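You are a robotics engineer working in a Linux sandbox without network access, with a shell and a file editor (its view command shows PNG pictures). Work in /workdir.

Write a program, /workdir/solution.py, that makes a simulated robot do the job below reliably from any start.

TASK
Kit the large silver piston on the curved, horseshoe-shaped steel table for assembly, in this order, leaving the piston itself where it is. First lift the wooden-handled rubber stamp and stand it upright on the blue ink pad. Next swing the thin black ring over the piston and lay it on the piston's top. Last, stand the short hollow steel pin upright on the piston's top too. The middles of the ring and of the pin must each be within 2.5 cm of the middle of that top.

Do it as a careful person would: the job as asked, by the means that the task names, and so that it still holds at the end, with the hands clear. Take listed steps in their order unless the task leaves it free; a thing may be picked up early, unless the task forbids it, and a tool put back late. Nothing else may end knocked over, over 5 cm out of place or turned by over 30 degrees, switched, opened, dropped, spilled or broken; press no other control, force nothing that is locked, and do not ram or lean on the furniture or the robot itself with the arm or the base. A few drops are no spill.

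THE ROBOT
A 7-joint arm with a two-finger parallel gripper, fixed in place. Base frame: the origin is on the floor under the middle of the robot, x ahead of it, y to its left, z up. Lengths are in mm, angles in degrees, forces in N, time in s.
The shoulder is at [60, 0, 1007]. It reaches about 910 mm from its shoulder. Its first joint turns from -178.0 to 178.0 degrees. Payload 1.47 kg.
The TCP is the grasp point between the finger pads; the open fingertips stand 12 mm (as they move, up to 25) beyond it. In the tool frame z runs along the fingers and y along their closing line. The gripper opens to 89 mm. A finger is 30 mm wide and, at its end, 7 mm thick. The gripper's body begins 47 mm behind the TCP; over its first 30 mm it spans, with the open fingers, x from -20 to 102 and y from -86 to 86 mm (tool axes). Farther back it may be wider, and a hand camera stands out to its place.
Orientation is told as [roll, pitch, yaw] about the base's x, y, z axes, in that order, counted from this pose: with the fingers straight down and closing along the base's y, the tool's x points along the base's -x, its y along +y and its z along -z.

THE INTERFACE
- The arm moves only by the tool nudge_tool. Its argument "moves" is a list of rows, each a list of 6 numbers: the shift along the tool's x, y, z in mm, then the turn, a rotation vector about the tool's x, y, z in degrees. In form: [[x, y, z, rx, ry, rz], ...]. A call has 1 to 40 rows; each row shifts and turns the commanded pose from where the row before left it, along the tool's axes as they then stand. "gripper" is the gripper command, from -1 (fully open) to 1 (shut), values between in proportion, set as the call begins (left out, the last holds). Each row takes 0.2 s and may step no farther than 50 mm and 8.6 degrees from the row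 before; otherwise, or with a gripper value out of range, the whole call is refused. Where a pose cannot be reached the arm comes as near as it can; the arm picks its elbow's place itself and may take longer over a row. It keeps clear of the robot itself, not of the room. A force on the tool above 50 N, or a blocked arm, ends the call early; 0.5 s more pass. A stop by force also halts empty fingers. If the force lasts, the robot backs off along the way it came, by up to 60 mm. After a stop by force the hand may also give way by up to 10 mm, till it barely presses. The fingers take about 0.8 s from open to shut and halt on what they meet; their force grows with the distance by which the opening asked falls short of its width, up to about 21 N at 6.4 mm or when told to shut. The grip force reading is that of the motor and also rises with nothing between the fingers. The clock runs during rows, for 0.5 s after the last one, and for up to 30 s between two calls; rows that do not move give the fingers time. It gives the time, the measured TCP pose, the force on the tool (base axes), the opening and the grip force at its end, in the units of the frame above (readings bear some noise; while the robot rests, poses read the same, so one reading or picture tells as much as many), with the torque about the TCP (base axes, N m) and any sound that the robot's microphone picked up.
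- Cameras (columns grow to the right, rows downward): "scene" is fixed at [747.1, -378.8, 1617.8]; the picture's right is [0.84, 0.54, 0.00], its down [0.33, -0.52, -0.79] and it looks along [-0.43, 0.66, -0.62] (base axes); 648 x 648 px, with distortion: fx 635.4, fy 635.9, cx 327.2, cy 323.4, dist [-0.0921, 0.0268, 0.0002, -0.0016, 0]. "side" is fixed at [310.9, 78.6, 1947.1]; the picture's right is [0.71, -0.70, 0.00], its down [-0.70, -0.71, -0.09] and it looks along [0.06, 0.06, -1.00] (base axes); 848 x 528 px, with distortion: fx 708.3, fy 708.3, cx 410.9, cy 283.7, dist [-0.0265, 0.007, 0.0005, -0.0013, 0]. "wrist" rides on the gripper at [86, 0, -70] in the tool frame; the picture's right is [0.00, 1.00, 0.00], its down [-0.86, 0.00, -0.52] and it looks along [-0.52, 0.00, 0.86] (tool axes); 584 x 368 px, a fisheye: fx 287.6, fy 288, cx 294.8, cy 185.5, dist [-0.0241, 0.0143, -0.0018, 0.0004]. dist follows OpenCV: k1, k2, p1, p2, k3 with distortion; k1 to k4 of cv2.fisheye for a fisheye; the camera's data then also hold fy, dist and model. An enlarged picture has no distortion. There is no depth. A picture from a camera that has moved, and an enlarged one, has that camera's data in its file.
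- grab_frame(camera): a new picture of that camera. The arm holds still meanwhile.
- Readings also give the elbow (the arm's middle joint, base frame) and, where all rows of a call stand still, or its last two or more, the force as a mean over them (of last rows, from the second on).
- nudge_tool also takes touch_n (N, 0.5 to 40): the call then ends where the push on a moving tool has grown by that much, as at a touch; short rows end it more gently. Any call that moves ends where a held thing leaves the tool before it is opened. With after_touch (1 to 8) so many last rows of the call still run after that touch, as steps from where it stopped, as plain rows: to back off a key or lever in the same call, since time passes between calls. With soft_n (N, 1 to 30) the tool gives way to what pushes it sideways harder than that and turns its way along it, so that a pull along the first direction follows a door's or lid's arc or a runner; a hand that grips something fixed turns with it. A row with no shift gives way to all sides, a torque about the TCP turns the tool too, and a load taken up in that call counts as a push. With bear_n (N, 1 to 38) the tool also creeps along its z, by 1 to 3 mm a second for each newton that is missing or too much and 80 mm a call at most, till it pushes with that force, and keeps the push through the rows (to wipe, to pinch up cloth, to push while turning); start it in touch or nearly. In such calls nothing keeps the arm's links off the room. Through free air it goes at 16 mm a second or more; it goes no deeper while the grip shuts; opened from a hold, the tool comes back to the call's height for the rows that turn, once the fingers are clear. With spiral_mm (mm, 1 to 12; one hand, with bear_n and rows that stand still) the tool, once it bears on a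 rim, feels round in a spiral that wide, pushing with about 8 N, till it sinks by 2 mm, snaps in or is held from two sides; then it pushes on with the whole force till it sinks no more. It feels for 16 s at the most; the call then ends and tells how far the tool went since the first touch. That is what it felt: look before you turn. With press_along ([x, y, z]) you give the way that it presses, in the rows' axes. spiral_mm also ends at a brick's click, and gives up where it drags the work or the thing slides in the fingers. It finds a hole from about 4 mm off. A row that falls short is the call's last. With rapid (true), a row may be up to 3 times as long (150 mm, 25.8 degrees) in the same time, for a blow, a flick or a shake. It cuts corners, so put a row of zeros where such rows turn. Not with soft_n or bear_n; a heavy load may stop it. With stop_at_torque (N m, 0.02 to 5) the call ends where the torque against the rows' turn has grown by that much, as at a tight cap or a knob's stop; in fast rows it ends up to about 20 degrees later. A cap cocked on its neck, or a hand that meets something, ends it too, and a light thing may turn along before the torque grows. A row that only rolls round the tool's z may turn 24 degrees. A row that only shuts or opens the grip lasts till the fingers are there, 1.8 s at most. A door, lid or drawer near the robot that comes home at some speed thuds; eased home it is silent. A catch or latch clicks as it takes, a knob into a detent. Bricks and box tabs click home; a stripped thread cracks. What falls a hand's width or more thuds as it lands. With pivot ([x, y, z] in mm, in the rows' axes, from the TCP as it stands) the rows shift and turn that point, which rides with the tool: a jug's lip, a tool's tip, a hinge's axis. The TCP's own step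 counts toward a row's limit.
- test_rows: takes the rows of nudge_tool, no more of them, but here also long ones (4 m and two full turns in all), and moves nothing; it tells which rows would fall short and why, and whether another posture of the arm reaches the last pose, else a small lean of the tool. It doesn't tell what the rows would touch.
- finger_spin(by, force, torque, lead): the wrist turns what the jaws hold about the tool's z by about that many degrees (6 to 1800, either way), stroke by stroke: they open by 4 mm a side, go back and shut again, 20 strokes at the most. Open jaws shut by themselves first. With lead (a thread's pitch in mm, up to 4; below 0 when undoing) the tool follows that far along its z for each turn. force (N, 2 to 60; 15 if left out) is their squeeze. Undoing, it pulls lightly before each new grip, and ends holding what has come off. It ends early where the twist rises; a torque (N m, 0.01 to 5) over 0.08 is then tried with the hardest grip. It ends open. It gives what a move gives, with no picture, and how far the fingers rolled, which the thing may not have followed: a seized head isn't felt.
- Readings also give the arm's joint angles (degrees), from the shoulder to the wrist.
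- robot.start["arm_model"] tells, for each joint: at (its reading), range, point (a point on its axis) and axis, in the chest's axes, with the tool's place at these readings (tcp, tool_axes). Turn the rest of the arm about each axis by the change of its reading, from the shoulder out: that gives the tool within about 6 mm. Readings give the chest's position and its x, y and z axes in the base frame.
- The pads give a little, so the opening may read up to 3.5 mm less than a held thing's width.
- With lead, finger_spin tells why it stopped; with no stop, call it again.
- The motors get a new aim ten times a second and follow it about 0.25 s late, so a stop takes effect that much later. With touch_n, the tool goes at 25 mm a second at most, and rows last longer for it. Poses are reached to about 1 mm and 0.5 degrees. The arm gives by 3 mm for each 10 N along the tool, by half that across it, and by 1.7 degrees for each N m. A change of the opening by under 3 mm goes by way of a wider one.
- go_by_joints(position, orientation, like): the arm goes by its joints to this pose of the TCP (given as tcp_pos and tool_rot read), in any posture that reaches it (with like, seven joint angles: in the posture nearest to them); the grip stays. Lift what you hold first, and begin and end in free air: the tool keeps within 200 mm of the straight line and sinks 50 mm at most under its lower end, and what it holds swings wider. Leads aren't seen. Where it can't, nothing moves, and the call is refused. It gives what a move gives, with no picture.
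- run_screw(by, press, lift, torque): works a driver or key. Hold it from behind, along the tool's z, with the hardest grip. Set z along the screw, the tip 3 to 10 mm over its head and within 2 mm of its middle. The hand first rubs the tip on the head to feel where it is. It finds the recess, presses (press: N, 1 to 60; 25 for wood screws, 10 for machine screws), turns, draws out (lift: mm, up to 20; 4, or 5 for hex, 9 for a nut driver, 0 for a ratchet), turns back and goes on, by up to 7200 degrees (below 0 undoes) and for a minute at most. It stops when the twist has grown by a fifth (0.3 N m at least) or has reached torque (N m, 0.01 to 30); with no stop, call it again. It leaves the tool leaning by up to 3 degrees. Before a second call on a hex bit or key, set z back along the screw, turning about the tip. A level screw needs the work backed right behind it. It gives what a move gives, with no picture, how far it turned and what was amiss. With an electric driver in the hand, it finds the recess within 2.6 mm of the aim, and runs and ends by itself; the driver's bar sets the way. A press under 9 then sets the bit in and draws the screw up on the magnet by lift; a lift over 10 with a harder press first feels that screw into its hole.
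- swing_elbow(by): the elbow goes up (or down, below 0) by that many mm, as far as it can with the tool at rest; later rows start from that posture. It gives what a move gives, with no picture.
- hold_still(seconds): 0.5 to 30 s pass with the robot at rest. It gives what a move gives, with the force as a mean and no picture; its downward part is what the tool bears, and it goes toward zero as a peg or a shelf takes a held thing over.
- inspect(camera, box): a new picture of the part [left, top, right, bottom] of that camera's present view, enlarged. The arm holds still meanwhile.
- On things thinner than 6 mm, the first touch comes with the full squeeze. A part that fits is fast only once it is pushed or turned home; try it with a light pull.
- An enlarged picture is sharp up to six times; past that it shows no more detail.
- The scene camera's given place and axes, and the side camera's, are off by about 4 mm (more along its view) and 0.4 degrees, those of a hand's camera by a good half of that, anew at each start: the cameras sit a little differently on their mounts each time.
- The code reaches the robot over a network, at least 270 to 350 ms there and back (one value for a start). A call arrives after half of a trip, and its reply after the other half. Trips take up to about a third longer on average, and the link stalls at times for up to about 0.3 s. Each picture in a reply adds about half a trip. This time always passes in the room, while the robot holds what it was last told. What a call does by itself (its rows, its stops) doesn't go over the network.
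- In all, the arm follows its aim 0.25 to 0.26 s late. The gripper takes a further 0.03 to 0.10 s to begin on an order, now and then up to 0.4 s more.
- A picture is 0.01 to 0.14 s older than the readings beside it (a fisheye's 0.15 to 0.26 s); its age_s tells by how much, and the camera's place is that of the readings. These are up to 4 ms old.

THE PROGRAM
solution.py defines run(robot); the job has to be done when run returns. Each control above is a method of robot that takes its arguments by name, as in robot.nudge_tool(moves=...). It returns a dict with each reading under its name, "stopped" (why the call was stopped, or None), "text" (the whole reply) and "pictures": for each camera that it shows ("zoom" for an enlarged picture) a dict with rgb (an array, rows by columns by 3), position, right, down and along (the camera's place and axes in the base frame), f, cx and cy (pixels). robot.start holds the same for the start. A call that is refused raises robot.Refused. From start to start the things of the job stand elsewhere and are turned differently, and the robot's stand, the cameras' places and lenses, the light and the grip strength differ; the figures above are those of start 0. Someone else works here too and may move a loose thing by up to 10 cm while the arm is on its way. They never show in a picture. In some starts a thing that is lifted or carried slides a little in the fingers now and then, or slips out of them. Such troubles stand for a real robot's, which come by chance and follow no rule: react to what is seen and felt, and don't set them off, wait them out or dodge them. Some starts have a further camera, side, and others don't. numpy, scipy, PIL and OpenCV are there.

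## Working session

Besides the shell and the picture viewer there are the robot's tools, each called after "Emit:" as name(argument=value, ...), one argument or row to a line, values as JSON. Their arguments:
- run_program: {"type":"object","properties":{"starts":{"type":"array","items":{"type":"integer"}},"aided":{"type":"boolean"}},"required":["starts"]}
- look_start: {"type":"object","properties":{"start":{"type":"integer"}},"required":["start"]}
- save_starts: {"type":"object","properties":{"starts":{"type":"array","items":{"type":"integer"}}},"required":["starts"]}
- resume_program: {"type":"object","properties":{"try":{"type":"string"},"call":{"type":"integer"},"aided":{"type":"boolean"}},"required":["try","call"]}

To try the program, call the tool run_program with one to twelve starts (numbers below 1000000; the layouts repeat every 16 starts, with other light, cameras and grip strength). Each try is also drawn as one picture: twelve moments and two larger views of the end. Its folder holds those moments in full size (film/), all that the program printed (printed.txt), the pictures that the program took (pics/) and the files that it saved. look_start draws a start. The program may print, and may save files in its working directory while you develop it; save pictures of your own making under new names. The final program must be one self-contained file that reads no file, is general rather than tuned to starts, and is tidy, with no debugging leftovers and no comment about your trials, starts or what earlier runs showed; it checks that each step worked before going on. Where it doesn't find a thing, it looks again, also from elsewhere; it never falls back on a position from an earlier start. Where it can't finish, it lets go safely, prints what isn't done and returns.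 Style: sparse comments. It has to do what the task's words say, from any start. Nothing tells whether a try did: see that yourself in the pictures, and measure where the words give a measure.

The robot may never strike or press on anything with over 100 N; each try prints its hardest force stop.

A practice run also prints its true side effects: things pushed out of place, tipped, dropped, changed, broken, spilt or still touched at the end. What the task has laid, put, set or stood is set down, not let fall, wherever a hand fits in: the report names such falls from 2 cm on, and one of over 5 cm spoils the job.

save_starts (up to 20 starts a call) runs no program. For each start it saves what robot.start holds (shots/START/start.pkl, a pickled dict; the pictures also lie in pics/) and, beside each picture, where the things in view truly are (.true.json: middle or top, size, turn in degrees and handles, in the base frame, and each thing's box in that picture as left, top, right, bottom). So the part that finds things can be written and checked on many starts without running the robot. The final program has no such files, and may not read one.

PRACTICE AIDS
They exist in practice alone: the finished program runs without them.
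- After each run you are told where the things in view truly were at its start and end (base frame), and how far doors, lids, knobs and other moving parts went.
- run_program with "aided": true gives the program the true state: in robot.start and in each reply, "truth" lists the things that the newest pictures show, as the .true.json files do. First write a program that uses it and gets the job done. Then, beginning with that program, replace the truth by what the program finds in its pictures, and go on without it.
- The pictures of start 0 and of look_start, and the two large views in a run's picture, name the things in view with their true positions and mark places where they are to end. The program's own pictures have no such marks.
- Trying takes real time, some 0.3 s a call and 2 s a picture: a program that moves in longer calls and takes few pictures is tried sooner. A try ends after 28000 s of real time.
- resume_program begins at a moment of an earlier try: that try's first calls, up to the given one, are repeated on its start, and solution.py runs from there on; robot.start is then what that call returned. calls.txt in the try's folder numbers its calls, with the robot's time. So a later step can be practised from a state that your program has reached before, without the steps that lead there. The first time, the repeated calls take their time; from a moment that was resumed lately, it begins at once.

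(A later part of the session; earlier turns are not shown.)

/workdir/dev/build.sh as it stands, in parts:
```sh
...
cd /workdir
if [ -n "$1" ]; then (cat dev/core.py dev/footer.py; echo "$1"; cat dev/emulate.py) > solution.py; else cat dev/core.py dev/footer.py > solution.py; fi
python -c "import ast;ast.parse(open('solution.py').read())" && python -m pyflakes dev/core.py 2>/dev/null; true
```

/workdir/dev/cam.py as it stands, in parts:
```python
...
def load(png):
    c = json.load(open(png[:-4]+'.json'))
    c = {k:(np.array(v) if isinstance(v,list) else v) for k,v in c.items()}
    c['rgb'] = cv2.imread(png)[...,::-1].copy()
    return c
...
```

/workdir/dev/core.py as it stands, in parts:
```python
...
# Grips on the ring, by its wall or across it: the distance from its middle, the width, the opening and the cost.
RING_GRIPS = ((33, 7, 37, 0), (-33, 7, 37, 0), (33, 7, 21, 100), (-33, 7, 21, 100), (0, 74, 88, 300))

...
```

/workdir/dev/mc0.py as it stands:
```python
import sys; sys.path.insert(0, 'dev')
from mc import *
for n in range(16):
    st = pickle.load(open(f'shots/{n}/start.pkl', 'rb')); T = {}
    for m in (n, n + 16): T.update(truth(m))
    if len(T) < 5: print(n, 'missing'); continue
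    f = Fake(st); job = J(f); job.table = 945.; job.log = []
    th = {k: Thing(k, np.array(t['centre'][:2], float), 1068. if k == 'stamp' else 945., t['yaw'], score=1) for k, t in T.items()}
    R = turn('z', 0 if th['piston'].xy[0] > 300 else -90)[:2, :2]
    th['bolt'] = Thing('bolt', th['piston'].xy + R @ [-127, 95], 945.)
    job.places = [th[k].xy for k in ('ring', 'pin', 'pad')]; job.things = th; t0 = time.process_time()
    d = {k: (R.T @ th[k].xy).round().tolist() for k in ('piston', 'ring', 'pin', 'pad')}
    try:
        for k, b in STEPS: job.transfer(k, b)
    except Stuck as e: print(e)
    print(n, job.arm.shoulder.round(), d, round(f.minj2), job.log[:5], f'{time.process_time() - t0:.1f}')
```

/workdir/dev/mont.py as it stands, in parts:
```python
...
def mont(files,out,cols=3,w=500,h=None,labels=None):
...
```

```bash
cd /workdir && for s in 35 37 38; do echo "== $s"; python dev/log.py 033_start$s 43 80 ring | grep -v "fly\|^> \|confirm" | cut -c1-165 | head -34; done
```

```text
== 35
#43 n15 T4 [430,210,986] [0,0,-155] F0 w37.0/0 j[26,-9,3,124,0,65,4]
#44 n16 T2 [430,210,969] [-0,0,-155] F-0 w37.0/0 j[26,-9,3,126,1,62,4] | row 12: the force on the tool changed by as much as was ask
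#45 n4 g1 [429,209,970] [-0,0,-155] F0 w6.0/27 j[26,-9,3,126,1,62,4]
TRUE piston ring [449,180,947] yaw 143 tilt 0 rel [19,-29,-23]
#46 n4 [431,209,984] [0,-0,-155] F-0 w6.0/27 j[26,-9,3,123,0,65,4]
TRUE piston ring [452,180,962] yaw 143 tilt 1 rel [20,-29,-22]
#47 n7 [496,192,988] [0,0,-159] F1 w0.0/23 j[23,1,1,113,0,66,4] | row 7: the held thing left the tool; the commanded pose is
TRUE piston ring [493,163,947] yaw 129 tilt 0 rel [-3,-29,-41]
#48 n4 g-0 [495,194,986] [0,0,-159] F0 w50.0/0 j[23,1,1,113,0,66,4]
#49 n11 [495,192,1232] [-0,-0,-159] F-0 w50.0/0 j[22,12,2,57,0,111,4]
search [<ring up 490,161 z946 yaw0 s0.96>,<ring up 640,255 z946 yaw0 s0.23>,<ring up 226,274 z959 yaw0 s0.15> ..9]
refine <ring up 496,164 z946 yaw0 s0.88>
#58 n4 g0 [471,142,1231] [-0,0,130] F-0 w37.5/0 j[26,1,-7,72,0,108,68]
#59 n8 [471,143,1058] [0,-0,130] F-0 w37.5/0 j[25,-8,-5,111,-1,78,69]
refine <ring up 494,162 z946 yaw0 s0.81>
#61 n1 [469,141,1058] [0,-0,130] F-0 w37.5/0 j[25,-9,-6,112,-1,78,69]
#62 n15 T4 [469,139,985] [-0,0,130] F0 w37.5/0 j[24,-8,-5,122,-1,65,69]
#63 n15 T2 [469,140,969] [-0,0,131] F1 w37.5/0 j[24,-7,-5,124,-1,63,68] | row 10: the force on the tool changed by as much as was ask
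#64 n4 g1 [469,140,970] [-0,0,131] F1 w7.6/27 j[24,-7,-5,124,-1,63,68]
TRUE piston ring [495,162,947] yaw 126 tilt 1 rel [25,21,-23]
#65 n4 [469,140,984] [0,0,130] F-0 w7.6/27 j[24,-8,-5,122,-1,65,69]
TRUE piston ring [495,162,962] yaw 125 tilt 0 rel [25,21,-22]
#66 n13 [645,84,1115] [0,-0,140] F0 w7.6/27 j[13,29,-9,53,4,98,46]
TRUE piston ring [667,110,1092] yaw 135 tilt 1 rel [21,25,-23]
carry H[644,83,1093,-39,0]w7sw0
#68 n1 [644,77,1116] [-0,0,140] F0 w7.6/28 j[13,28,-9,55,5,97,45]
TRUE piston ring [666,103,1093] yaw 135 tilt 1 rel [21,25,-23]
#69 n18 T2 [645,77,1094] [0,-0,140] F0 w7.6/28 j[13,27,-9,60,4,94,45] | row 13: the force on the tool changed by as much as was ask
TRUE piston ring [667,103,1072] yaw 135 tilt 1 rel [21,25,-22]
#70 n4 g0 [645,77,1094] [0,-0,140] F0 w36.3/0 j[13,27,-9,60,4,94,45]
TRUE piston ring [667,103,1071] yaw 135 tilt 3 rel [21,25,-23]
#71 n3 [644,78,1117] [0,0,140] F-0 w36.3/0 j[13,29,-9,54,4,98,45]
#72 n9 [644,78,1230] [0,16,-172] F0 w36.3/0 j[10,19,-3,52,1,92,-1]
refine <ring up 668,103 z1069 yaw9 s0.91>
== 37
#43 n15 T4 [428,142,983] [-0,0,-154] F0 w37.3/0 j[20,-15,1,130,0,65,-5]
#44 n16 T2 [430,141,969] [0,0,-154] F0 w37.3/0 j[20,-14,1,131,0,63,-5] | row 9: the force on the tool changed by as much as was aske
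#45 n4 g1 [430,141,970] [0,0,-153] F1 w7.7/28 j[20,-14,1,131,0,63,-5]
#46 n4 [429,140,985] [-0,0,-154] F-1 w7.7/27 j[20,-15,1,130,0,65,-5]
TRUE piston ring [414,171,962] yaw -76 tilt 1 rel [-15,30,-23]
#47 n20 [472,150,998] [-0,0,151] F2 w0.0/21 j[14,-7,6,120,1,67,48] | row 12: the held thing left the tool; the commanded pose is
TRUE piston ring [481,182,947] yaw -126 tilt 0 rel [8,31,-51]
#48 n4 g-0 [471,150,992] [0,-0,151] F-0 w49.7/0 j[14,-7,6,120,1,67,48]
#49 n10 [469,150,1227] [-0,0,151] F0 w49.7/0 j[14,0,6,72,0,107,49]
search [<ring up 474,177 z943 yaw0 s0.94>,<ring up 602,104 z1066 yaw0 s0.16>,<ring up 336,-34 z943 yaw0 s0.10> ..7]
refine <ring up 479,179 z943 yaw0 s0.87>
#58 n4 g0 [488,211,1229] [0,0,163] F0 w36.5/0 j[26,11,0,58,0,110,43]
#59 n8 [488,212,1052] [-0,-0,163] F0 w36.5/0 j[26,0,0,103,0,77,43]
refine <ring up 478,182 z943 yaw0 s0.75>
#61 n1 [489,213,1053] [-0,0,163] F-0 w36.5/0 j[26,0,1,103,0,77,43]
#62 n15 T4 [486,213,983] [0,-0,163] F-0 w36.5/0 j[26,1,1,113,0,66,44]
#63 n16 T2 [487,212,969] [0,0,163] F0 w36.5/0 j[26,1,1,115,0,64,43] | row 10: the force on the tool changed by as much as was ask
#64 n4 g1 [487,212,969] [-0,0,163] F1 w7.6/27 j[26,1,1,115,0,64,43]
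TRUE piston ring [478,180,947] yaw -130 tilt 0 rel [-9,-32,-22]
#65 n4 [488,214,983] [0,0,163] F-0 w7.6/27 j[26,1,1,113,0,66,44]
TRUE piston ring [479,182,961] yaw -130 tilt 0 rel [-9,-32,-22]
#66 n12 [646,133,1116] [-0,0,-150] F-0 w7.6/28 j[13,33,0,46,0,101,-17]
TRUE piston ring [664,104,1093] yaw -83 tilt 0 rel [17,-29,-23]
carry H[646,133,1092,29,0]w7sw0
#68 n1 [646,132,1116] [-0,0,-150] F0 w7.6/28 j[13,33,0,47,0,100,-17]
#69 n18 T2 [645,131,1095] [0,0,-150] F0 w7.6/28 j[13,29,0,56,0,94,-17] | row 13: the force on the tool changed by as much as was ask
TRUE piston ring [663,102,1072] yaw -83 tilt 0 rel [17,-29,-23]
#70 n4 g0 [645,131,1095] [0,0,-150] F0 w36.5/0 j[13,29,0,56,0,94,-17]
TRUE piston ring [663,102,1071] yaw -83 tilt 5 rel [17,-29,-24]
#71 n3 [645,130,1116] [0,0,-150] F-0 w36.5/0 j[13,32,0,48,0,100,-17]
#72 n6 [647,130,1226] [-0,15,-167] F0 w36.5/0 j[14,24,-2,46,1,94,-1]
refine <ring up 662,102 z1066 yaw47 s0.89>
black_all_round(view,<ring up 662,102 z1066 yaw47 s0.89>) = True
#76 n4 g-0 [662,103,1228] [-0,17,-170] F-0 w66.3/0 j[12,23,-3,48,2,91,-1]
== 38
#43 n15 T4 [369,169,980] [0,0,-146] F-0 w36.8/0 j[27,-23,1,137,0,66,-5]
#44 n15 T2 [370,169,969] [0,0,-146] F1 w36.8/0 j[27,-22,1,139,0,64,-5] | row 7: the force on the tool changed by as much as was aske
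#45 n4 g1 [370,169,969] [0,0,-146] F1 w7.7/24 j[27,-23,1,139,0,64,-5]
TRUE piston ring [389,142,947] yaw 0 tilt 0 rel [18,-27,-22]
#46 n4 [369,169,984] [0,0,-146] F0 w7.7/24 j[27,-23,1,137,0,66,-5]
TRUE piston ring [388,141,961] yaw 0 tilt 0 rel [18,-28,-23]
#47 n8 [446,194,988] [-0,-1,-148] F8 w0.0/20 j[26,-6,1,120,0,68,-5] | row 8: the force on the tool passed its limit at 50 N (the
TRUE piston ring [445,182,985] yaw -5 tilt 66 rel [-1,-12,-3]
#48 n4 g-0 [446,194,988] [-0,-1,-148] F-0 w49.9/0 j[26,-6,0,120,0,68,-6]
TRUE piston ring [461,159,985] yaw -5 tilt 68 rel [14,-35,-3]
#49 n10 [449,196,1218] [0,-2,-148] F0 w49.9/0 j[25,2,2,72,0,108,-5] | heard: thud
TRUE piston ring [522,141,947] yaw -142 tilt 180 rel [72,-55,-271]
search [<ring up 522,137 z940 yaw0 s0.83>,<ring up 590,82 z1063 yaw0 s0.14>,<ring up 214,41 z940 yaw0 s0.11> ..6]
refine <ring up 527,139 z940 yaw0 s0.73>
#58 n4 g0 [496,152,1225] [-0,0,66] F-0 w37.2/0 j[21,6,-2,66,0,108,132]
#59 n8 [497,152,1052] [0,-0,66] F-0 w37.2/0 j[21,-3,-2,106,0,77,132]
refine <ring up 518,138 z940 yaw0 s0.73>
#61 n1 [487,151,1053] [-0,0,66] F-0 w37.2/0 j[21,-5,-1,108,0,77,134]
#62 n15 T4 [486,151,979] [0,-0,66] F-0 w37.2/0 j[20,-4,-1,119,0,65,133]
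#63 n15 T2 [487,151,969] [-0,0,66] F0 w37.2/0 j[20,-3,-1,120,0,63,133] | row 7: the force on the tool changed by as much as was aske
#64 n4 g1 [487,151,970] [-0,0,66] F2 w7.7/24 j[20,-3,-1,120,0,63,133]
TRUE piston ring [519,138,948] yaw -147 tilt 179 rel [31,-13,-22]
#65 n4 [488,150,984] [-0,0,66] F0 w7.7/25 j[20,-4,-1,118,0,66,133]
TRUE piston ring [520,137,962] yaw -147 tilt 179 rel [31,-13,-22]
#66 n19 [598,78,1116] [-0,-0,140] F-0 w7.7/24 j[11,15,-3,73,1,92,47]
TRUE piston ring [620,105,1094] yaw -73 tilt 179 rel [21,26,-22]
carry H[599,78,1093,-39,0]w7sw0
#68 n1 [595,75,1115] [-0,-0,140] F0 w7.7/25 j[11,14,-4,74,1,91,47]
TRUE piston ring [617,102,1093] yaw -73 tilt 179 rel [21,27,-22]
#69 n18 T2 [596,75,1095] [0,0,140] F0 w7.7/25 j[11,14,-3,79,0,87,47] | row 14: the force on the tool changed by as much as was ask
TRUE piston ring [618,102,1072] yaw -73 tilt 179 rel [21,26,-23]
#70 n4 g0 [596,75,1095] [0,0,140] F-0 w36.8/0 j[11,14,-3,79,0,87,47]
TRUE piston ring [618,102,1071] yaw -73 tilt 176 rel [21,26,-24]
#71 n3 [595,75,1117] [0,0,140] F-0 w36.3/0 j[11,15,-3,74,1,91,47]
```

```bash
cd /workdir && for s in 32 34 36; do echo "== $s"; python dev/log.py 033_start$s 48 72 ring | grep "TRUE\|fly_over\|!!\| g1" | cut -c1-130 | head -8; done
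```

```text
== 32
TRUE piston ring [470,165,972] yaw -81 tilt 0 rel [12,-30,-22]
TRUE piston ring [471,174,956] yaw -82 tilt 14 rel [12,-22,-38]
#51 n4 g1 [458,196,1035] [-0,-0,-158] F-0 w0.0/22 j[20,-7,5,113,1,74,4]
fly_over H[439,156,974,-56,0]w7sw0
#68 n4 g1 [445,157,970] [0,-0,123] F1 w7.6/27 j[20,-10,2,127,1,63,78]
TRUE piston ring [473,175,956] yaw -81 tilt 15 rel [27,17,-14]
TRUE piston ring [471,176,971] yaw -81 tilt 15 rel [27,18,-13]
TRUE piston ring [612,106,1103] yaw -64 tilt 16 rel [20,25,-14]
== 34
TRUE piston ring [514,173,974] yaw -137 tilt 4 rel [12,-31,-21]
TRUE piston ring [520,181,956] yaw -136 tilt 15 rel [18,-23,-39]
#51 n4 g1 [500,203,1035] [0,0,-158] F0 w0.0/18 j[21,1,4,104,0,74,4]
fly_over H[492,163,969,-58,0]w7sw0
#68 n4 g1 [491,162,970] [0,-0,121] F-0 w7.8/22 j[26,-1,-5,118,0,64,79]
TRUE piston ring [520,179,956] yaw -137 tilt 15 rel [28,16,-14]
TRUE piston ring [519,181,971] yaw -137 tilt 15 rel [28,16,-13]
TRUE piston ring [666,102,1103] yaw -119 tilt 16 rel [22,24,-14]
== 36
TRUE piston ring [546,174,982] yaw 27 tilt 1 rel [16,-28,-22]
TRUE piston ring [546,172,972] yaw 26 tilt 0 rel [16,-29,-22]
TRUE piston ring [541,181,956] yaw 30 tilt 14 rel [10,-19,-38]
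#52 n4 g1 [530,202,1035] [0,0,-150] F-0 w0.0/19 j[18,6,6,98,-1,75,-6]
fly_over H[538,183,954,-89,0]w74sw0
#69 n4 g1 [540,184,962] [-0,0,91] F8 w75.4/28 j[19,9,2,107,0,64,110]
TRUE piston ring [541,180,966] yaw 29 tilt 14 rel [-0,-2,-6]
TRUE piston ring [664,104,1102] yaw 88 tilt 8 rel [3,-2,-6]
```

```bash
cd /workdir && python - <<'EOF'
s = open('dev/core.py').read()
old = "RING_GRIPS = ((33, 7, 37, 0), (-33, 7, 37, 0), (33, 7, 21, 100), (-33, 7, 21, 100), (0, 74, 88, 300))"
new = "RING_GRIPS = ((33, 7, 37, 0), (-33, 7, 37, 0), (0, 74, 88, 130), (33, 7, 21, 300), (-33, 7, 21, 300))"
assert old in s
open('dev/core.py', 'w').write(s.replace(old, new))
EOF
timeout 400 python dev/mc2.py 3 20 bolt | tail -8; timeout 150 python dev/mc0.py | cut -d'}' -f2; cp dev/core.py solution.py; md5sum solution.py
```

```text
bolt Counter({(True, 37): 14, (True, 88): 6})
 -43 ['G12/0.0/28', 'G0/0.0/7', 'G24/0.0/22'] 3.6
 -40 ['G12/0.0/28', 'G0/0.0/7', 'G12/0.0/22'] 4.1
 -37 ['G12/0.0/28', 'G0/0.0/7', 'G12/0.0/22'] 4.2
 -40 ['G12/0.0/28', 'G0/0.0/7', 'G12/0.0/22'] 4.1
 -30 ['G12/0.0/28', 'G0/0.0/7', 'G12/0.0/22'] 4.4
 -33 ['G12/0.0/28', 'G0/0.0/7', 'G12/0.0/22'] 3.8
 -34 ['G12/0.0/28', 'G0/0.0/7', 'G12/0.0/22'] 3.5
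 -42 ['G12/0.0/28', 'G0/0.0/7', 'G12/0.0/22'] 3.1
 -28 ['G12/0.0/28', 'G0/0.0/7', 'G24/0.0/22'] 4.1
 -33 ['G12/0.0/28', 'G0/0.0/7', 'G12/0.0/22'] 3.7
 -43 ['G12/0.0/28', 'G0/0.0/7', 'G24/0.0/22'] 3.9
 -40 ['G12/0.0/28', 'G0/0.0/7', 'G24/0.0/22'] 3.6
 -33 ['G12/0.0/28', 'G0/0.0/7', 'G12/0.0/22'] 4.2
 -43 ['G12/0.0/28', 'G0/0.0/7', 'G12/0.0/22'] 4.4
 -42 ['G12/0.0/28', 'G0/0.0/7', 'G24/0.0/22'] 4.1
 -42 ['G12/0.0/28', 'G0/0.0/7', 'G12/0.0/22'] 3.4
631f4f2482863e91ac27d4c69122260a  solution.py
```

Emit:
run_program(
  starts=[208,209,210,211,212,213,214,215,216,217,218,219],
  aided=false,
)

```text
start 208: the program ran to its end; ended at 180 s after 86 calls; force stops 0; side effects: none; picture: runs/034_start208/film.png
truly, at the start (base frame, mm): rubber stamp middle [615.0, 105.0, 1103.0], turned 0.0 degrees; ink pad middle [266.0, 219.0, 951.0], turned 29.0 degrees; piston ring middle [447.0, 122.0, 947.0], turned -75.0 degrees; large piston middle [615.0, 105.0, 1007.0], turned 25.0 degrees; piston pin middle [121.0, 239.0, 975.0], turned -107.0 degrees
truly, at the end (base frame, mm): rubber stamp middle [266.0, 220.0, 993.0], turned 176.0 degrees; ink pad middle [266.0, 219.0, 951.0], turned 29.0 degrees; piston ring middle [615.0, 106.0, 1071.0], turned -92.0 degrees; large piston middle [615.0, 105.0, 1007.0], turned 25.0 degrees; piston pin middle [614.0, 106.0, 1097.0], turned -91.0 degrees

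start 209: the program ran to its end; ended at 189 s after 87 calls; force stops 0; side effects: none; picture: runs/034_start209/film.png
truly, at the start (base frame, mm): rubber stamp middle [615.0, 105.0, 1103.0], turned 0.0 degrees; ink pad middle [94.0, 329.0, 951.0], turned 62.0 degrees; piston ring middle [393.0, 108.0, 947.0], turned 43.0 degrees; large piston middle [615.0, 105.0, 1007.0], turned 25.0 degrees; piston pin middle [207.0, 218.0, 975.0], turned -175.0 degrees
truly, at the end (base frame, mm): rubber stamp middle [92.0, 329.0, 993.0], turned -146.0 degrees; ink pad middle [94.0, 329.0, 951.0], turned 62.0 degrees; piston ring middle [618.0, 108.0, 1071.0], turned 31.0 degrees; large piston middle [615.0, 105.0, 1007.0], turned 25.0 degrees; piston pin middle [611.0, 106.0, 1097.0], turned -2.0 degrees

start 210: the program ran to its end; ended at 170 s after 86 calls; force stops 0; side effects: none; picture: runs/034_start210/film.png
truly, at the start (base frame, mm): rubber stamp middle [665.0, 105.0, 1103.0], turned 0.0 degrees; ink pad middle [330.0, 249.0, 951.0], turned 126.0 degrees; piston ring middle [460.0, 142.0, 947.0], turned -141.0 degrees; large piston middle [665.0, 105.0, 1007.0], turned 25.0 degrees; piston pin middle [175.0, 310.0, 975.0], turned -85.0 degrees
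truly, at the end (base frame, mm): rubber stamp middle [334.0, 249.0, 993.0], turned -47.0 degrees; ink pad middle [330.0, 249.0, 951.0], turned 126.0 degrees; piston ring middle [667.0, 110.0, 1071.0], turned -115.0 degrees; large piston middle [665.0, 105.0, 1007.0], turned 25.0 degrees; piston pin middle [665.0, 107.0, 1097.0], turned -85.0 degrees

start 211: the program ran to its end; ended at 168 s after 84 calls; force stops 0; side effects: none; picture: runs/034_start211/film.png
truly, at the start (base frame, mm): rubber stamp middle [665.0, 105.0, 1103.0], turned 0.0 degrees; ink pad middle [229.0, 262.0, 951.0], turned -46.0 degrees; piston ring middle [442.0, 178.0, 947.0], turned 130.0 degrees; large piston middle [665.0, 105.0, 1007.0], turned 25.0 degrees; piston pin middle [376.0, 290.0, 975.0], turned 31.0 degrees
truly, at the end (base frame, mm): rubber stamp middle [230.0, 263.0, 993.0], turned -42.0 degrees; ink pad middle [229.0, 262.0, 951.0], turned -46.0 degrees; piston ring middle [671.0, 110.0, 1071.0], turned 159.0 degrees; large piston middle [665.0, 105.0, 1007.0], turned 25.0 degrees; piston pin middle [664.0, 110.0, 1097.0], turned -2.0 degrees

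start 212: the program ran to its end; ended at 166 s after 84 calls; force stops 0; side effects: none; picture: runs/034_start212/film.png
truly, at the start (base frame, mm): rubber stamp middle [665.0, 105.0, 1103.0], turned 0.0 degrees; ink pad middle [178.0, 308.0, 951.0], turned -136.0 degrees; piston ring middle [506.0, 84.0, 947.0], turned 48.0 degrees; large piston middle [665.0, 105.0, 1007.0], turned 25.0 degrees; piston pin middle [357.0, 242.0, 975.0], turned 6.0 degrees; gauge plunger middle [40.0, -340.0, 1122.0], slid to -0.0 (shut 0.0, open 28.0); height gauge middle [40.0, -300.0, 1025.0], turned 0.0 degrees; small piston middle [500.0, -310.0, 932.0], turned -10.0 degrees
truly, at the end (base frame, mm): rubber stamp middle [180.0, 310.0, 993.0], turned 69.0 degrees; ink pad middle [178.0, 308.0, 951.0], turned -136.0 degrees; piston ring middle [665.0, 105.0, 1071.0], turned 41.0 degrees; large piston middle [665.0, 105.0, 1007.0], turned 25.0 degrees; piston pin middle [664.0, 105.0, 1097.0], turned -24.0 degrees
truly, parts that move: gauge plunger slides from 0 (shut) to 28 (open) mm: -0 at the start, -0 to -0 on the way, -0 at the end

start 213: the program ran to its end; ended at 299 s after 146 calls; force stops 0; side effects: pin tipped; picture: runs/034_start213/film.png
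truly, at the start (base frame, mm): rubber stamp middle [665.0, 105.0, 1103.0], turned 0.0 degrees; ink pad middle [176.0, 357.0, 951.0], turned 158.0 degrees; piston ring middle [416.0, 172.0, 947.0], turned -76.0 degrees; large piston middle [665.0, 105.0, 1007.0], turned 25.0 degrees; piston pin middle [153.0, 254.0, 975.0], turned 40.0 degrees; small piston middle [500.0, -310.0, 932.0], turned -10.0 degrees
truly, at the end (base frame, mm): rubber stamp middle [177.0, 356.0, 993.0], turned -18.0 degrees; ink pad middle [176.0, 357.0, 951.0], turned 158.0 degrees; piston ring middle [672.0, 106.0, 1071.0], turned -71.0 degrees; large piston middle [665.0, 105.0, 1007.0], turned 25.0 degrees; piston pin middle [664.0, 106.0, 1097.0], turned 38.0 degrees

start 214: the program ran to its end; ended at 173 s after 85 calls; force stops 0; side effects: none; picture: runs/034_start214/film.png
truly, at the start (base frame, mm): rubber stamp middle [615.0, 105.0, 1103.0], turned 0.0 degrees; ink pad middle [155.0, 302.0, 951.0], turned 51.0 degrees; piston ring middle [383.0, 142.0, 947.0], turned -10.0 degrees; large piston middle [615.0, 105.0, 1007.0], turned 25.0 degrees; piston pin middle [240.0, 339.0, 975.0], turned -109.0 degrees
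truly, at the end (base frame, mm): rubber stamp middle [150.0, 305.0, 993.0], turned -158.0 degrees; ink pad middle [155.0, 302.0, 951.0], turned 51.0 degrees; piston ring middle [613.0, 103.0, 1071.0], turned -25.0 degrees; large piston middle [615.0, 105.0, 1007.0], turned 25.0 degrees; piston pin middle [615.0, 104.0, 1097.0], turned -158.0 degrees

start 215: the program ran to its end; ended at 212 s after 106 calls; force stops 0; side effects: none; picture: runs/034_start215/film.png
truly, at the start (base frame, mm): rubber stamp middle [615.0, 105.0, 1103.0], turned 0.0 degrees; ink pad middle [100.0, 351.0, 951.0], turned -6.0 degrees; piston ring middle [426.0, 178.0, 947.0], turned -114.0 degrees; large piston middle [615.0, 105.0, 1007.0], turned 25.0 degrees; piston pin middle [320.0, 294.0, 975.0], turned -109.0 degrees
truly, at the end (base frame, mm): rubber stamp middle [102.0, 354.0, 993.0], turned -7.0 degrees; ink pad middle [100.0, 351.0, 951.0], turned -6.0 degrees; piston ring middle [618.0, 106.0, 1071.0], turned -117.0 degrees; large piston middle [615.0, 105.0, 1007.0], turned 25.0 degrees; piston pin middle [614.0, 107.0, 1097.0], turned 162.0 degrees

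start 216: the program ran to its end; ended at 162 s after 85 calls; force stops 0; side effects: none; picture: runs/034_start216/film.png
truly, at the start (base frame, mm): rubber stamp middle [665.0, 105.0, 1103.0], turned 0.0 degrees; ink pad middle [243.0, 305.0, 951.0], turned 127.0 degrees; piston ring middle [399.0, 232.0, 947.0], turned 132.0 degrees; large piston middle [665.0, 105.0, 1007.0], turned 25.0 degrees; piston pin middle [509.0, 54.0, 975.0], turned -11.0 degrees; gauge plunger middle [40.0, -340.0, 1122.0], slid to -0.0 (shut 0.0, open 28.0)
truly, at the end (base frame, mm): rubber stamp middle [242.0, 306.0, 993.0], turned -51.0 degrees; ink pad middle [243.0, 305.0, 951.0], turned 127.0 degrees; piston ring middle [664.0, 105.0, 1071.0], turned 75.0 degrees; large piston middle [665.0, 105.0, 1007.0], turned 25.0 degrees; piston pin middle [665.0, 104.0, 1097.0], turned -18.0 degrees
truly, parts that move: gauge plunger slides from 0 (shut) to 28 (open) mm: -0 at the start, -0 to -0 on the way, -0 at the end

start 217: the program ran to its end; ended at 314 s after 159 calls; force stops 0; side effects: none; picture: runs/034_start217/film.png
truly, at the start (base frame, mm): rubber stamp middle [665.0, 105.0, 1103.0], turned 0.0 degrees; ink pad middle [275.0, 174.0, 951.0], turned -177.0 degrees; piston ring middle [467.0, 154.0, 947.0], turned 166.0 degrees; large piston middle [665.0, 105.0, 1007.0], turned 25.0 degrees; piston pin middle [473.0, 56.0, 975.0], turned 179.0 degrees; small piston middle [500.0, -310.0, 932.0], turned -10.0 degrees
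truly, at the end (base frame, mm): rubber stamp middle [274.0, 174.0, 993.0], turned 169.0 degrees; ink pad middle [275.0, 174.0, 951.0], turned -177.0 degrees; piston ring middle [664.0, 105.0, 1071.0], turned 171.0 degrees; large piston middle [665.0, 105.0, 1007.0], turned 25.0 degrees; piston pin middle [663.0, 105.0, 1097.0], turned -94.0 degrees

start 218: the program ran to its end; ended at 211 s after 105 calls; force stops 0; side effects: none; picture: runs/034_start218/film.png
truly, at the start (base frame, mm): rubber stamp middle [665.0, 105.0, 1103.0], turned 0.0 degrees; ink pad middle [187.0, 332.0, 951.0], turned 99.0 degrees; piston ring middle [471.0, 111.0, 947.0], turned 49.0 degrees; large piston middle [665.0, 105.0, 1007.0], turned 25.0 degrees; piston pin middle [190.0, 201.0, 975.0], turned 135.0 degrees
truly, at the end (base frame, mm): rubber stamp middle [191.0, 335.0, 993.0], turned 99.0 degrees; ink pad middle [187.0, 332.0, 951.0], turned 99.0 degrees; piston ring middle [664.0, 104.0, 1071.0], turned 37.0 degrees; large piston middle [665.0, 105.0, 1007.0], turned 25.0 degrees; piston pin middle [665.0, 104.0, 1097.0], turned 178.0 degrees

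start 219: the program ran to its end; ended at 177 s after 86 calls; force stops 0; side effects: none; picture: runs/034_start219/film.png
truly, at the start (base frame, mm): rubber stamp middle [615.0, 105.0, 1103.0], turned 0.0 degrees; ink pad middle [421.0, 152.0, 951.0], turned -46.0 degrees; piston ring middle [274.0, 170.0, 947.0], turned 89.0 degrees; large piston middle [615.0, 105.0, 1007.0], turned 25.0 degrees; piston pin middle [188.0, 176.0, 975.0], turned 152.0 degrees; small piston middle [450.0, -310.0, 932.0], turned -10.0 degrees; small piston middle [565.0, -315.0, 932.0], turned -3.0 degrees; parts scale middle [250.0, -380.0, 909.0], turned 0.0 degrees; gauge plunger middle [-10.0, -340.0, 1122.0], slid to -0.0 (shut 0.0, open 28.0)
truly, at the end (base frame, mm): rubber stamp middle [422.0, 154.0, 993.0], turned -36.0 degrees; ink pad middle [421.0, 152.0, 951.0], turned -46.0 degrees; piston ring middle [614.0, 105.0, 1071.0], turned -6.0 degrees; large piston middle [615.0, 105.0, 1007.0], turned 25.0 degrees; piston pin middle [614.0, 105.0, 1097.0], turned -22.0 degrees
truly, parts that move: gauge plunger slides from 0 (shut) to 28 (open) mm: -0 at the start, -0 to -0 on the way, -0 at the end
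```

```bash
cd /workdir && ls runs/034_start213 runs/034_start213/pics | head -80; sed -n 60,150p runs/034_start213/calls.txt | cut -c1-220
```

```text
runs/034_start213:
calls.txt
film
film.png
pics
printed.txt
solution.py

runs/034_start213/pics:
000_scene.json
000_scene.png
000_side.json
000_side.png
000_wrist.json
000_wrist.png
003_wrist.json
003_wrist.png
004_zoom.json
004_zoom.png
006_wrist.json
006_wrist.png
008_zoom.json
008_zoom.png
011_wrist.json
011_wrist.png
012_zoom.json
012_zoom.png
015_wrist.json
015_wrist.png
016_zoom.json
016_zoom.png
018_wrist.json
018_wrist.png
020_zoom.json
020_zoom.png
025_wrist.json
025_wrist.png
033_wrist.json
033_wrist.png
037_wrist.json
037_wrist.png
043_wrist.json
043_wrist.png
044_zoom.json
044_zoom.png
047_wrist.json
047_wrist.png
048_zoom.json
048_zoom.png
053_wrist.json
053_wrist.png
062_wrist.json
062_wrist.png
071_wrist.json
071_wrist.png
072_zoom.json
072_zoom.png
075_wrist.json
075_wrist.png
076_zoom.json
076_zoom.png
081_wrist.json
081_wrist.png
090_wrist.json
090_wrist.png
103_wrist.json
103_wrist.png
104_zoom.json
104_zoom.png
106_wrist.json
106_wrist.png
108_wrist.json
108_wrist.png
111_wrist.json
111_wrist.png
112_zoom.json
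112_zoom.png
116_wrist.json
116_wrist.png
121_wrist.json
60 130.9 s go_by_joints
61 132.8 s nudge_tool
62 135.2 s nudge_tool
63 135.6 s grab_frame
64 136.8 s nudge_tool
65 140.5 s nudge_tool
66 142.6 s nudge_tool
67 144.2 s nudge_tool
68 153.4 s nudge_tool
69 155.5 s nudge_tool
70 155.8 s grab_frame
71 157.1 s nudge_tool
72 159.1 s nudge_tool
73 164.1 s nudge_tool
74 165.1 s nudge_tool
75 168.4 s nudge_tool
76 170.4 s nudge_tool
77 172.3 s nudge_tool
78 174.3 s nudge_tool
79 176.8 s nudge_tool
80 178.6 s go_by_joints
81 179.0 s grab_frame
82 179.6 s inspect
83 181.1 s go_by_joints
84 181.5 s grab_frame
85 183.1 s go_by_joints
86 183.4 s grab_frame
87 187.2 s go_by_joints
88 187.6 s grab_frame
89 188.2 s inspect
90 192.1 s go_by_joints
91 194.2 s nudge_tool
92 196.7 s nudge_tool
93 197.0 s grab_frame
94 199.3 s nudge_tool
95 201.8 s nudge_tool
96 205.2 s go_by_joints
97 205.6 s grab_frame
98 207.4 s go_by_joints
99 207.8 s grab_frame
100 212.1 s go_by_joints
101 212.4 s grab_frame
102 213.0 s inspect
103 216.1 s go_by_joints
104 218.2 s nudge_tool
105 220.7 s nudge_tool
106 221.0 s grab_frame
107 222.3 s nudge_tool
108 226.1 s nudge_tool
109 228.7 s nudge_tool
110 229.7 s nudge_tool
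111 231.8 s nudge_tool
112 233.4 s nudge_tool
113 239.5 s nudge_tool
114 240.5 s nudge_tool
115 243.7 s nudge_tool
116 245.9 s nudge_tool
117 247.8 s nudge_tool
118 250.4 s nudge_tool
119 252.7 s go_by_joints
120 253.0 s grab_frame
121 253.6 s inspect
122 256.0 s go_by_joints
123 258.5 s nudge_tool
124 258.8 s grab_frame
125 260.2 s nudge_tool
126 263.8 s nudge_tool
127 265.9 s nudge_tool
128 267.5 s nudge_tool
129 272.6 s nudge_tool
130 272.9 s grab_frame
131 274.2 s nudge_tool
132 278.9 s nudge_tool
133 280.9 s nudge_tool
134 282.8 s nudge_tool
135 285.3 s nudge_tool
136 285.6 s grab_frame
137 286.2 s inspect
138 289.2 s go_by_joints
139 289.6 s grab_frame
140 290.2 s inspect
141 293.4 s go_by_joints
142 293.7 s grab_frame
143 294.3 s inspect
144 294.9 s grab_frame
145 295.5 s inspect
146 298.5 s nudge_tool
```

View /workdir/runs/034_start213/film.png

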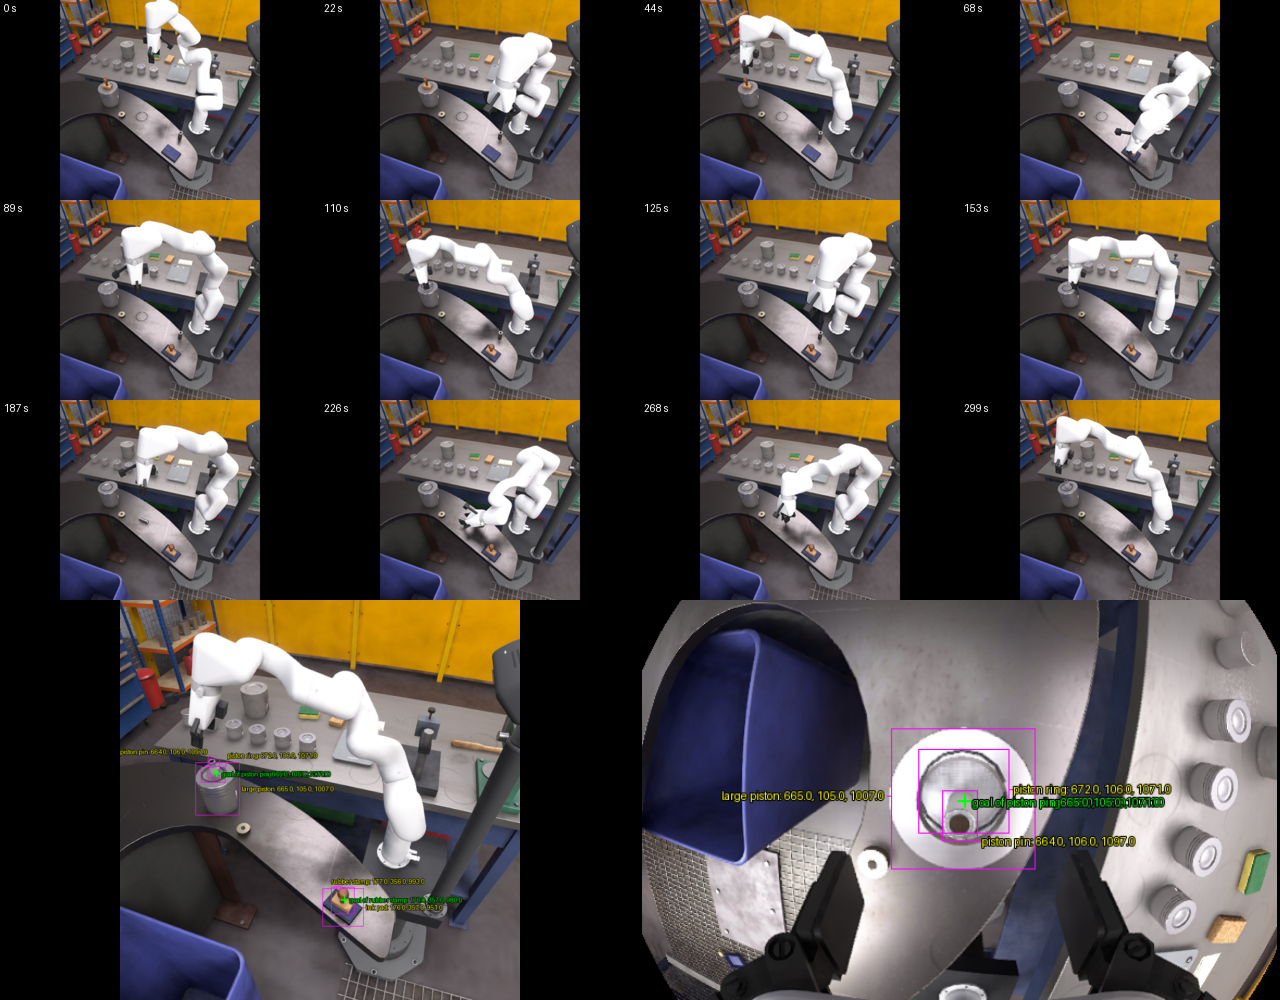

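```bash
cd /workdir/runs/034_start213 && ls pics/*.png | tr '\n' ' '; ls film; cat printed.txt; cat ../../dev/mont.py
```

```text
pics/000_scene.png pics/000_side.png pics/000_wrist.png pics/003_wrist.png pics/004_zoom.png pics/006_wrist.png pics/008_zoom.png pics/011_wrist.png pics/012_zoom.png pics/015_wrist.png pics/016_zoom.png pics/018_wrist.png pics/020_zoom.png pics/025_wrist.png pics/033_wrist.png pics/037_wrist.png pics/043_wrist.png pics/044_zoom.png pics/047_wrist.png pics/048_zoom.png pics/053_wrist.png pics/062_wrist.png pics/071_wrist.png pics/072_zoom.png pics/075_wrist.png pics/076_zoom.png pics/081_wrist.png pics/090_wrist.png pics/103_wrist.png pics/104_zoom.png pics/106_wrist.png pics/108_wrist.png pics/111_wrist.png pics/112_zoom.png pics/116_wrist.png pics/121_wrist.png pics/123_wrist.png pics/126_wrist.png pics/127_zoom.png pics/131_wrist.png pics/148_wrist.png pics/149_zoom.png pics/152_wrist.png pics/159_wrist.png pics/166_wrist.png pics/167_zoom.png pics/169_wrist.png pics/170_zoom.png pics/172_wrist.png pics/173_zoom.png pics/174_wrist.png pics/175_zoom.png 00_0s.png
01_22s.png
02_44s.png
03_68s.png
04_89s.png
05_110s.png
06_125s.png
07_153s.png
08_187s.png
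09_226s.png
10_268s.png
11_299s.png
import sys,cv2,numpy as np
def mont(files,out,cols=3,w=500,h=None,labels=None):
    ims=[]
    for i,f in enumerate(files):
        im=cv2.imread(f) if isinstance(f,str) else f
        if im.ndim==2: im=cv2.cvtColor(im,cv2.COLOR_GRAY2BGR)
        hh=h or w
        s=min(w/im.shape[1],hh/im.shape[0])
        im=cv2.resize(im,None,fx=s,fy=s,interpolation=cv2.INTER_AREA if s<1 else cv2.INTER_CUBIC)
        c=np.zeros((hh,w,3),np.uint8); c[:min(hh,im.shape[0]),:min(w,im.shape[1])]=im[:hh,:w]
        lab=labels[i] if labels else ('/'.join(f.split('/')[-3::2])[:-4] if isinstance(f,str) else '')
        cv2.putText(c,str(lab),(3,14),0,0.45,(0,255,0),1); ims.append(c)
    while len(ims)%cols: ims.append(np.zeros_like(ims[0]))
    cv2.imwrite(out,np.vstack([np.hstack(ims[i:i+cols]) for i in range(0,len(ims),cols)]))
if __name__=='__main__':
    a=sys.argv
    wh=[int(x) for x in a[3].split('x')]
    mont(a[4:],a[1],int(a[2]),*wh)
```

```bash
cd /workdir/runs/034_start213/pics && python ../../../dev/mont.py /workdir/view/a213.png 3 520x330 081_wrist.png 090_wrist.png 103_wrist.png 106_wrist.png 108_wrist.png 111_wrist.png 116_wrist.png 121_wrist.png 126_wrist.png 131_wrist.png 148_wrist.png 159_wrist.png; for f in 081 090 103 111 116 126 131 148; do python -c "
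import json;d=json.load(open('${f}_wrist.json'));print('$f',[round(x) for x in d['position']],d['along'])"; done
```

```text
081 [91, 218, 1141] [0.2845, 0.1675, -0.944]
090 [733, 118, 1227] [-0.3221, -0.0557, -0.9451]
103 [468, 237, 1314] [-0.2855, -0.1688, -0.9434]
111 [444, 239, 1315] [-0.2759, -0.1752, -0.9451]
116 [269, 220, 1074] [0.8665, -0.1244, -0.4834]
126 [443, 239, 1315] [-0.2744, -0.1728, -0.946]
131 [362, 211, 1166] [0.3961, -0.0766, -0.915]
148 [431, 247, 1314] [-0.27, -0.1806, -0.9458]
```

View /workdir/view/a213.png

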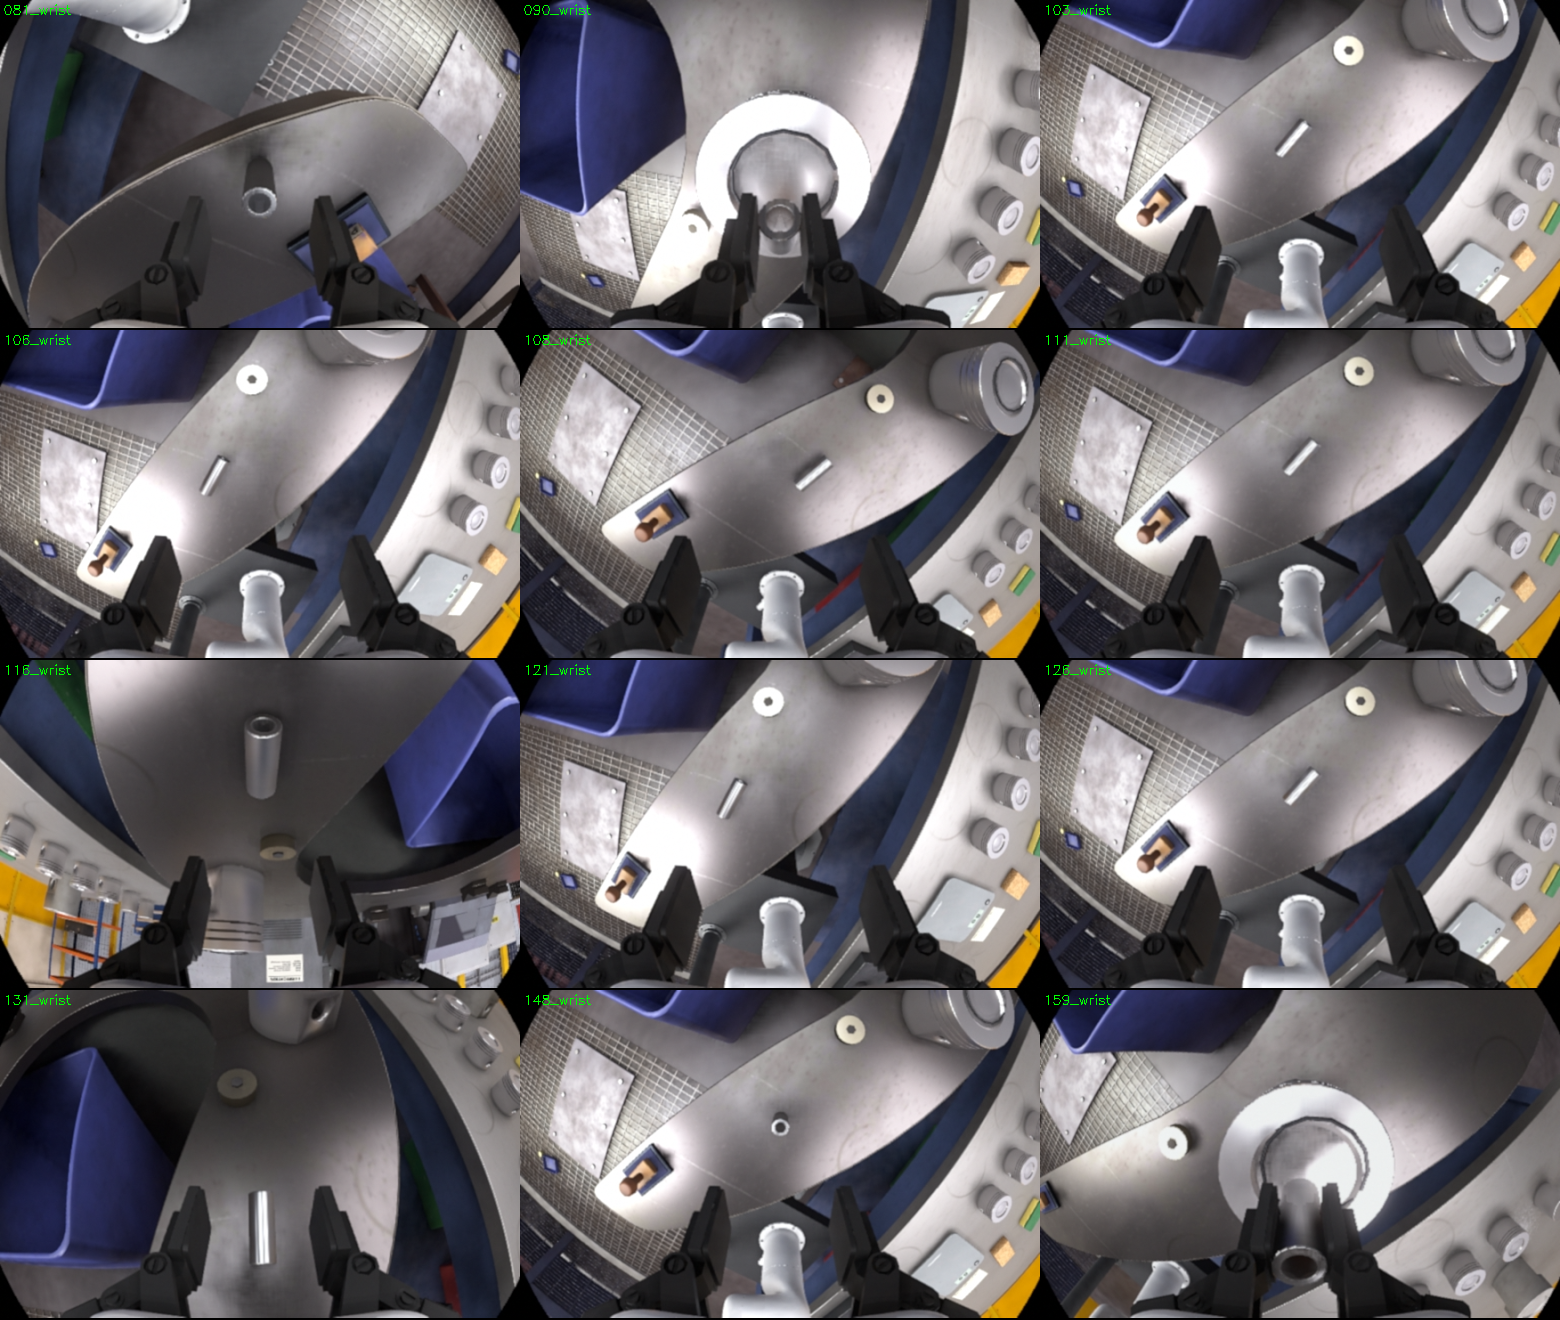

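```bash
cd /workdir/runs/034_start213/pics && python - <<'EOF'
import sys; sys.path.insert(0,'/workdir/dev')
import cv2, numpy as np
from mont import mont
ims=[]
for f in ('076_zoom','149_zoom','112_zoom'):
    im=cv2.imread(f+'.png'); h,w=im.shape[:2]; ims.append(im[h//4:3*h//4,w//4:3*w//4])
for f,b in (('081_wrist',(235,160,350,275)),('152_wrist',(235,160,350,275)),('090_wrist',(225,170,365,310)),('159_wrist',(205,180,385,360)),('116_wrist',(235,50,355,170))):
    im=cv2.imread(f+'.png'); ims.append(im[b[1]:b[3],b[0]:b[2]])
mont(ims,'/workdir/view/b213.png',4,380,380,labels=['076','149','112','081','152','090','159','116'])
EOF
```

```text
(no output)
```

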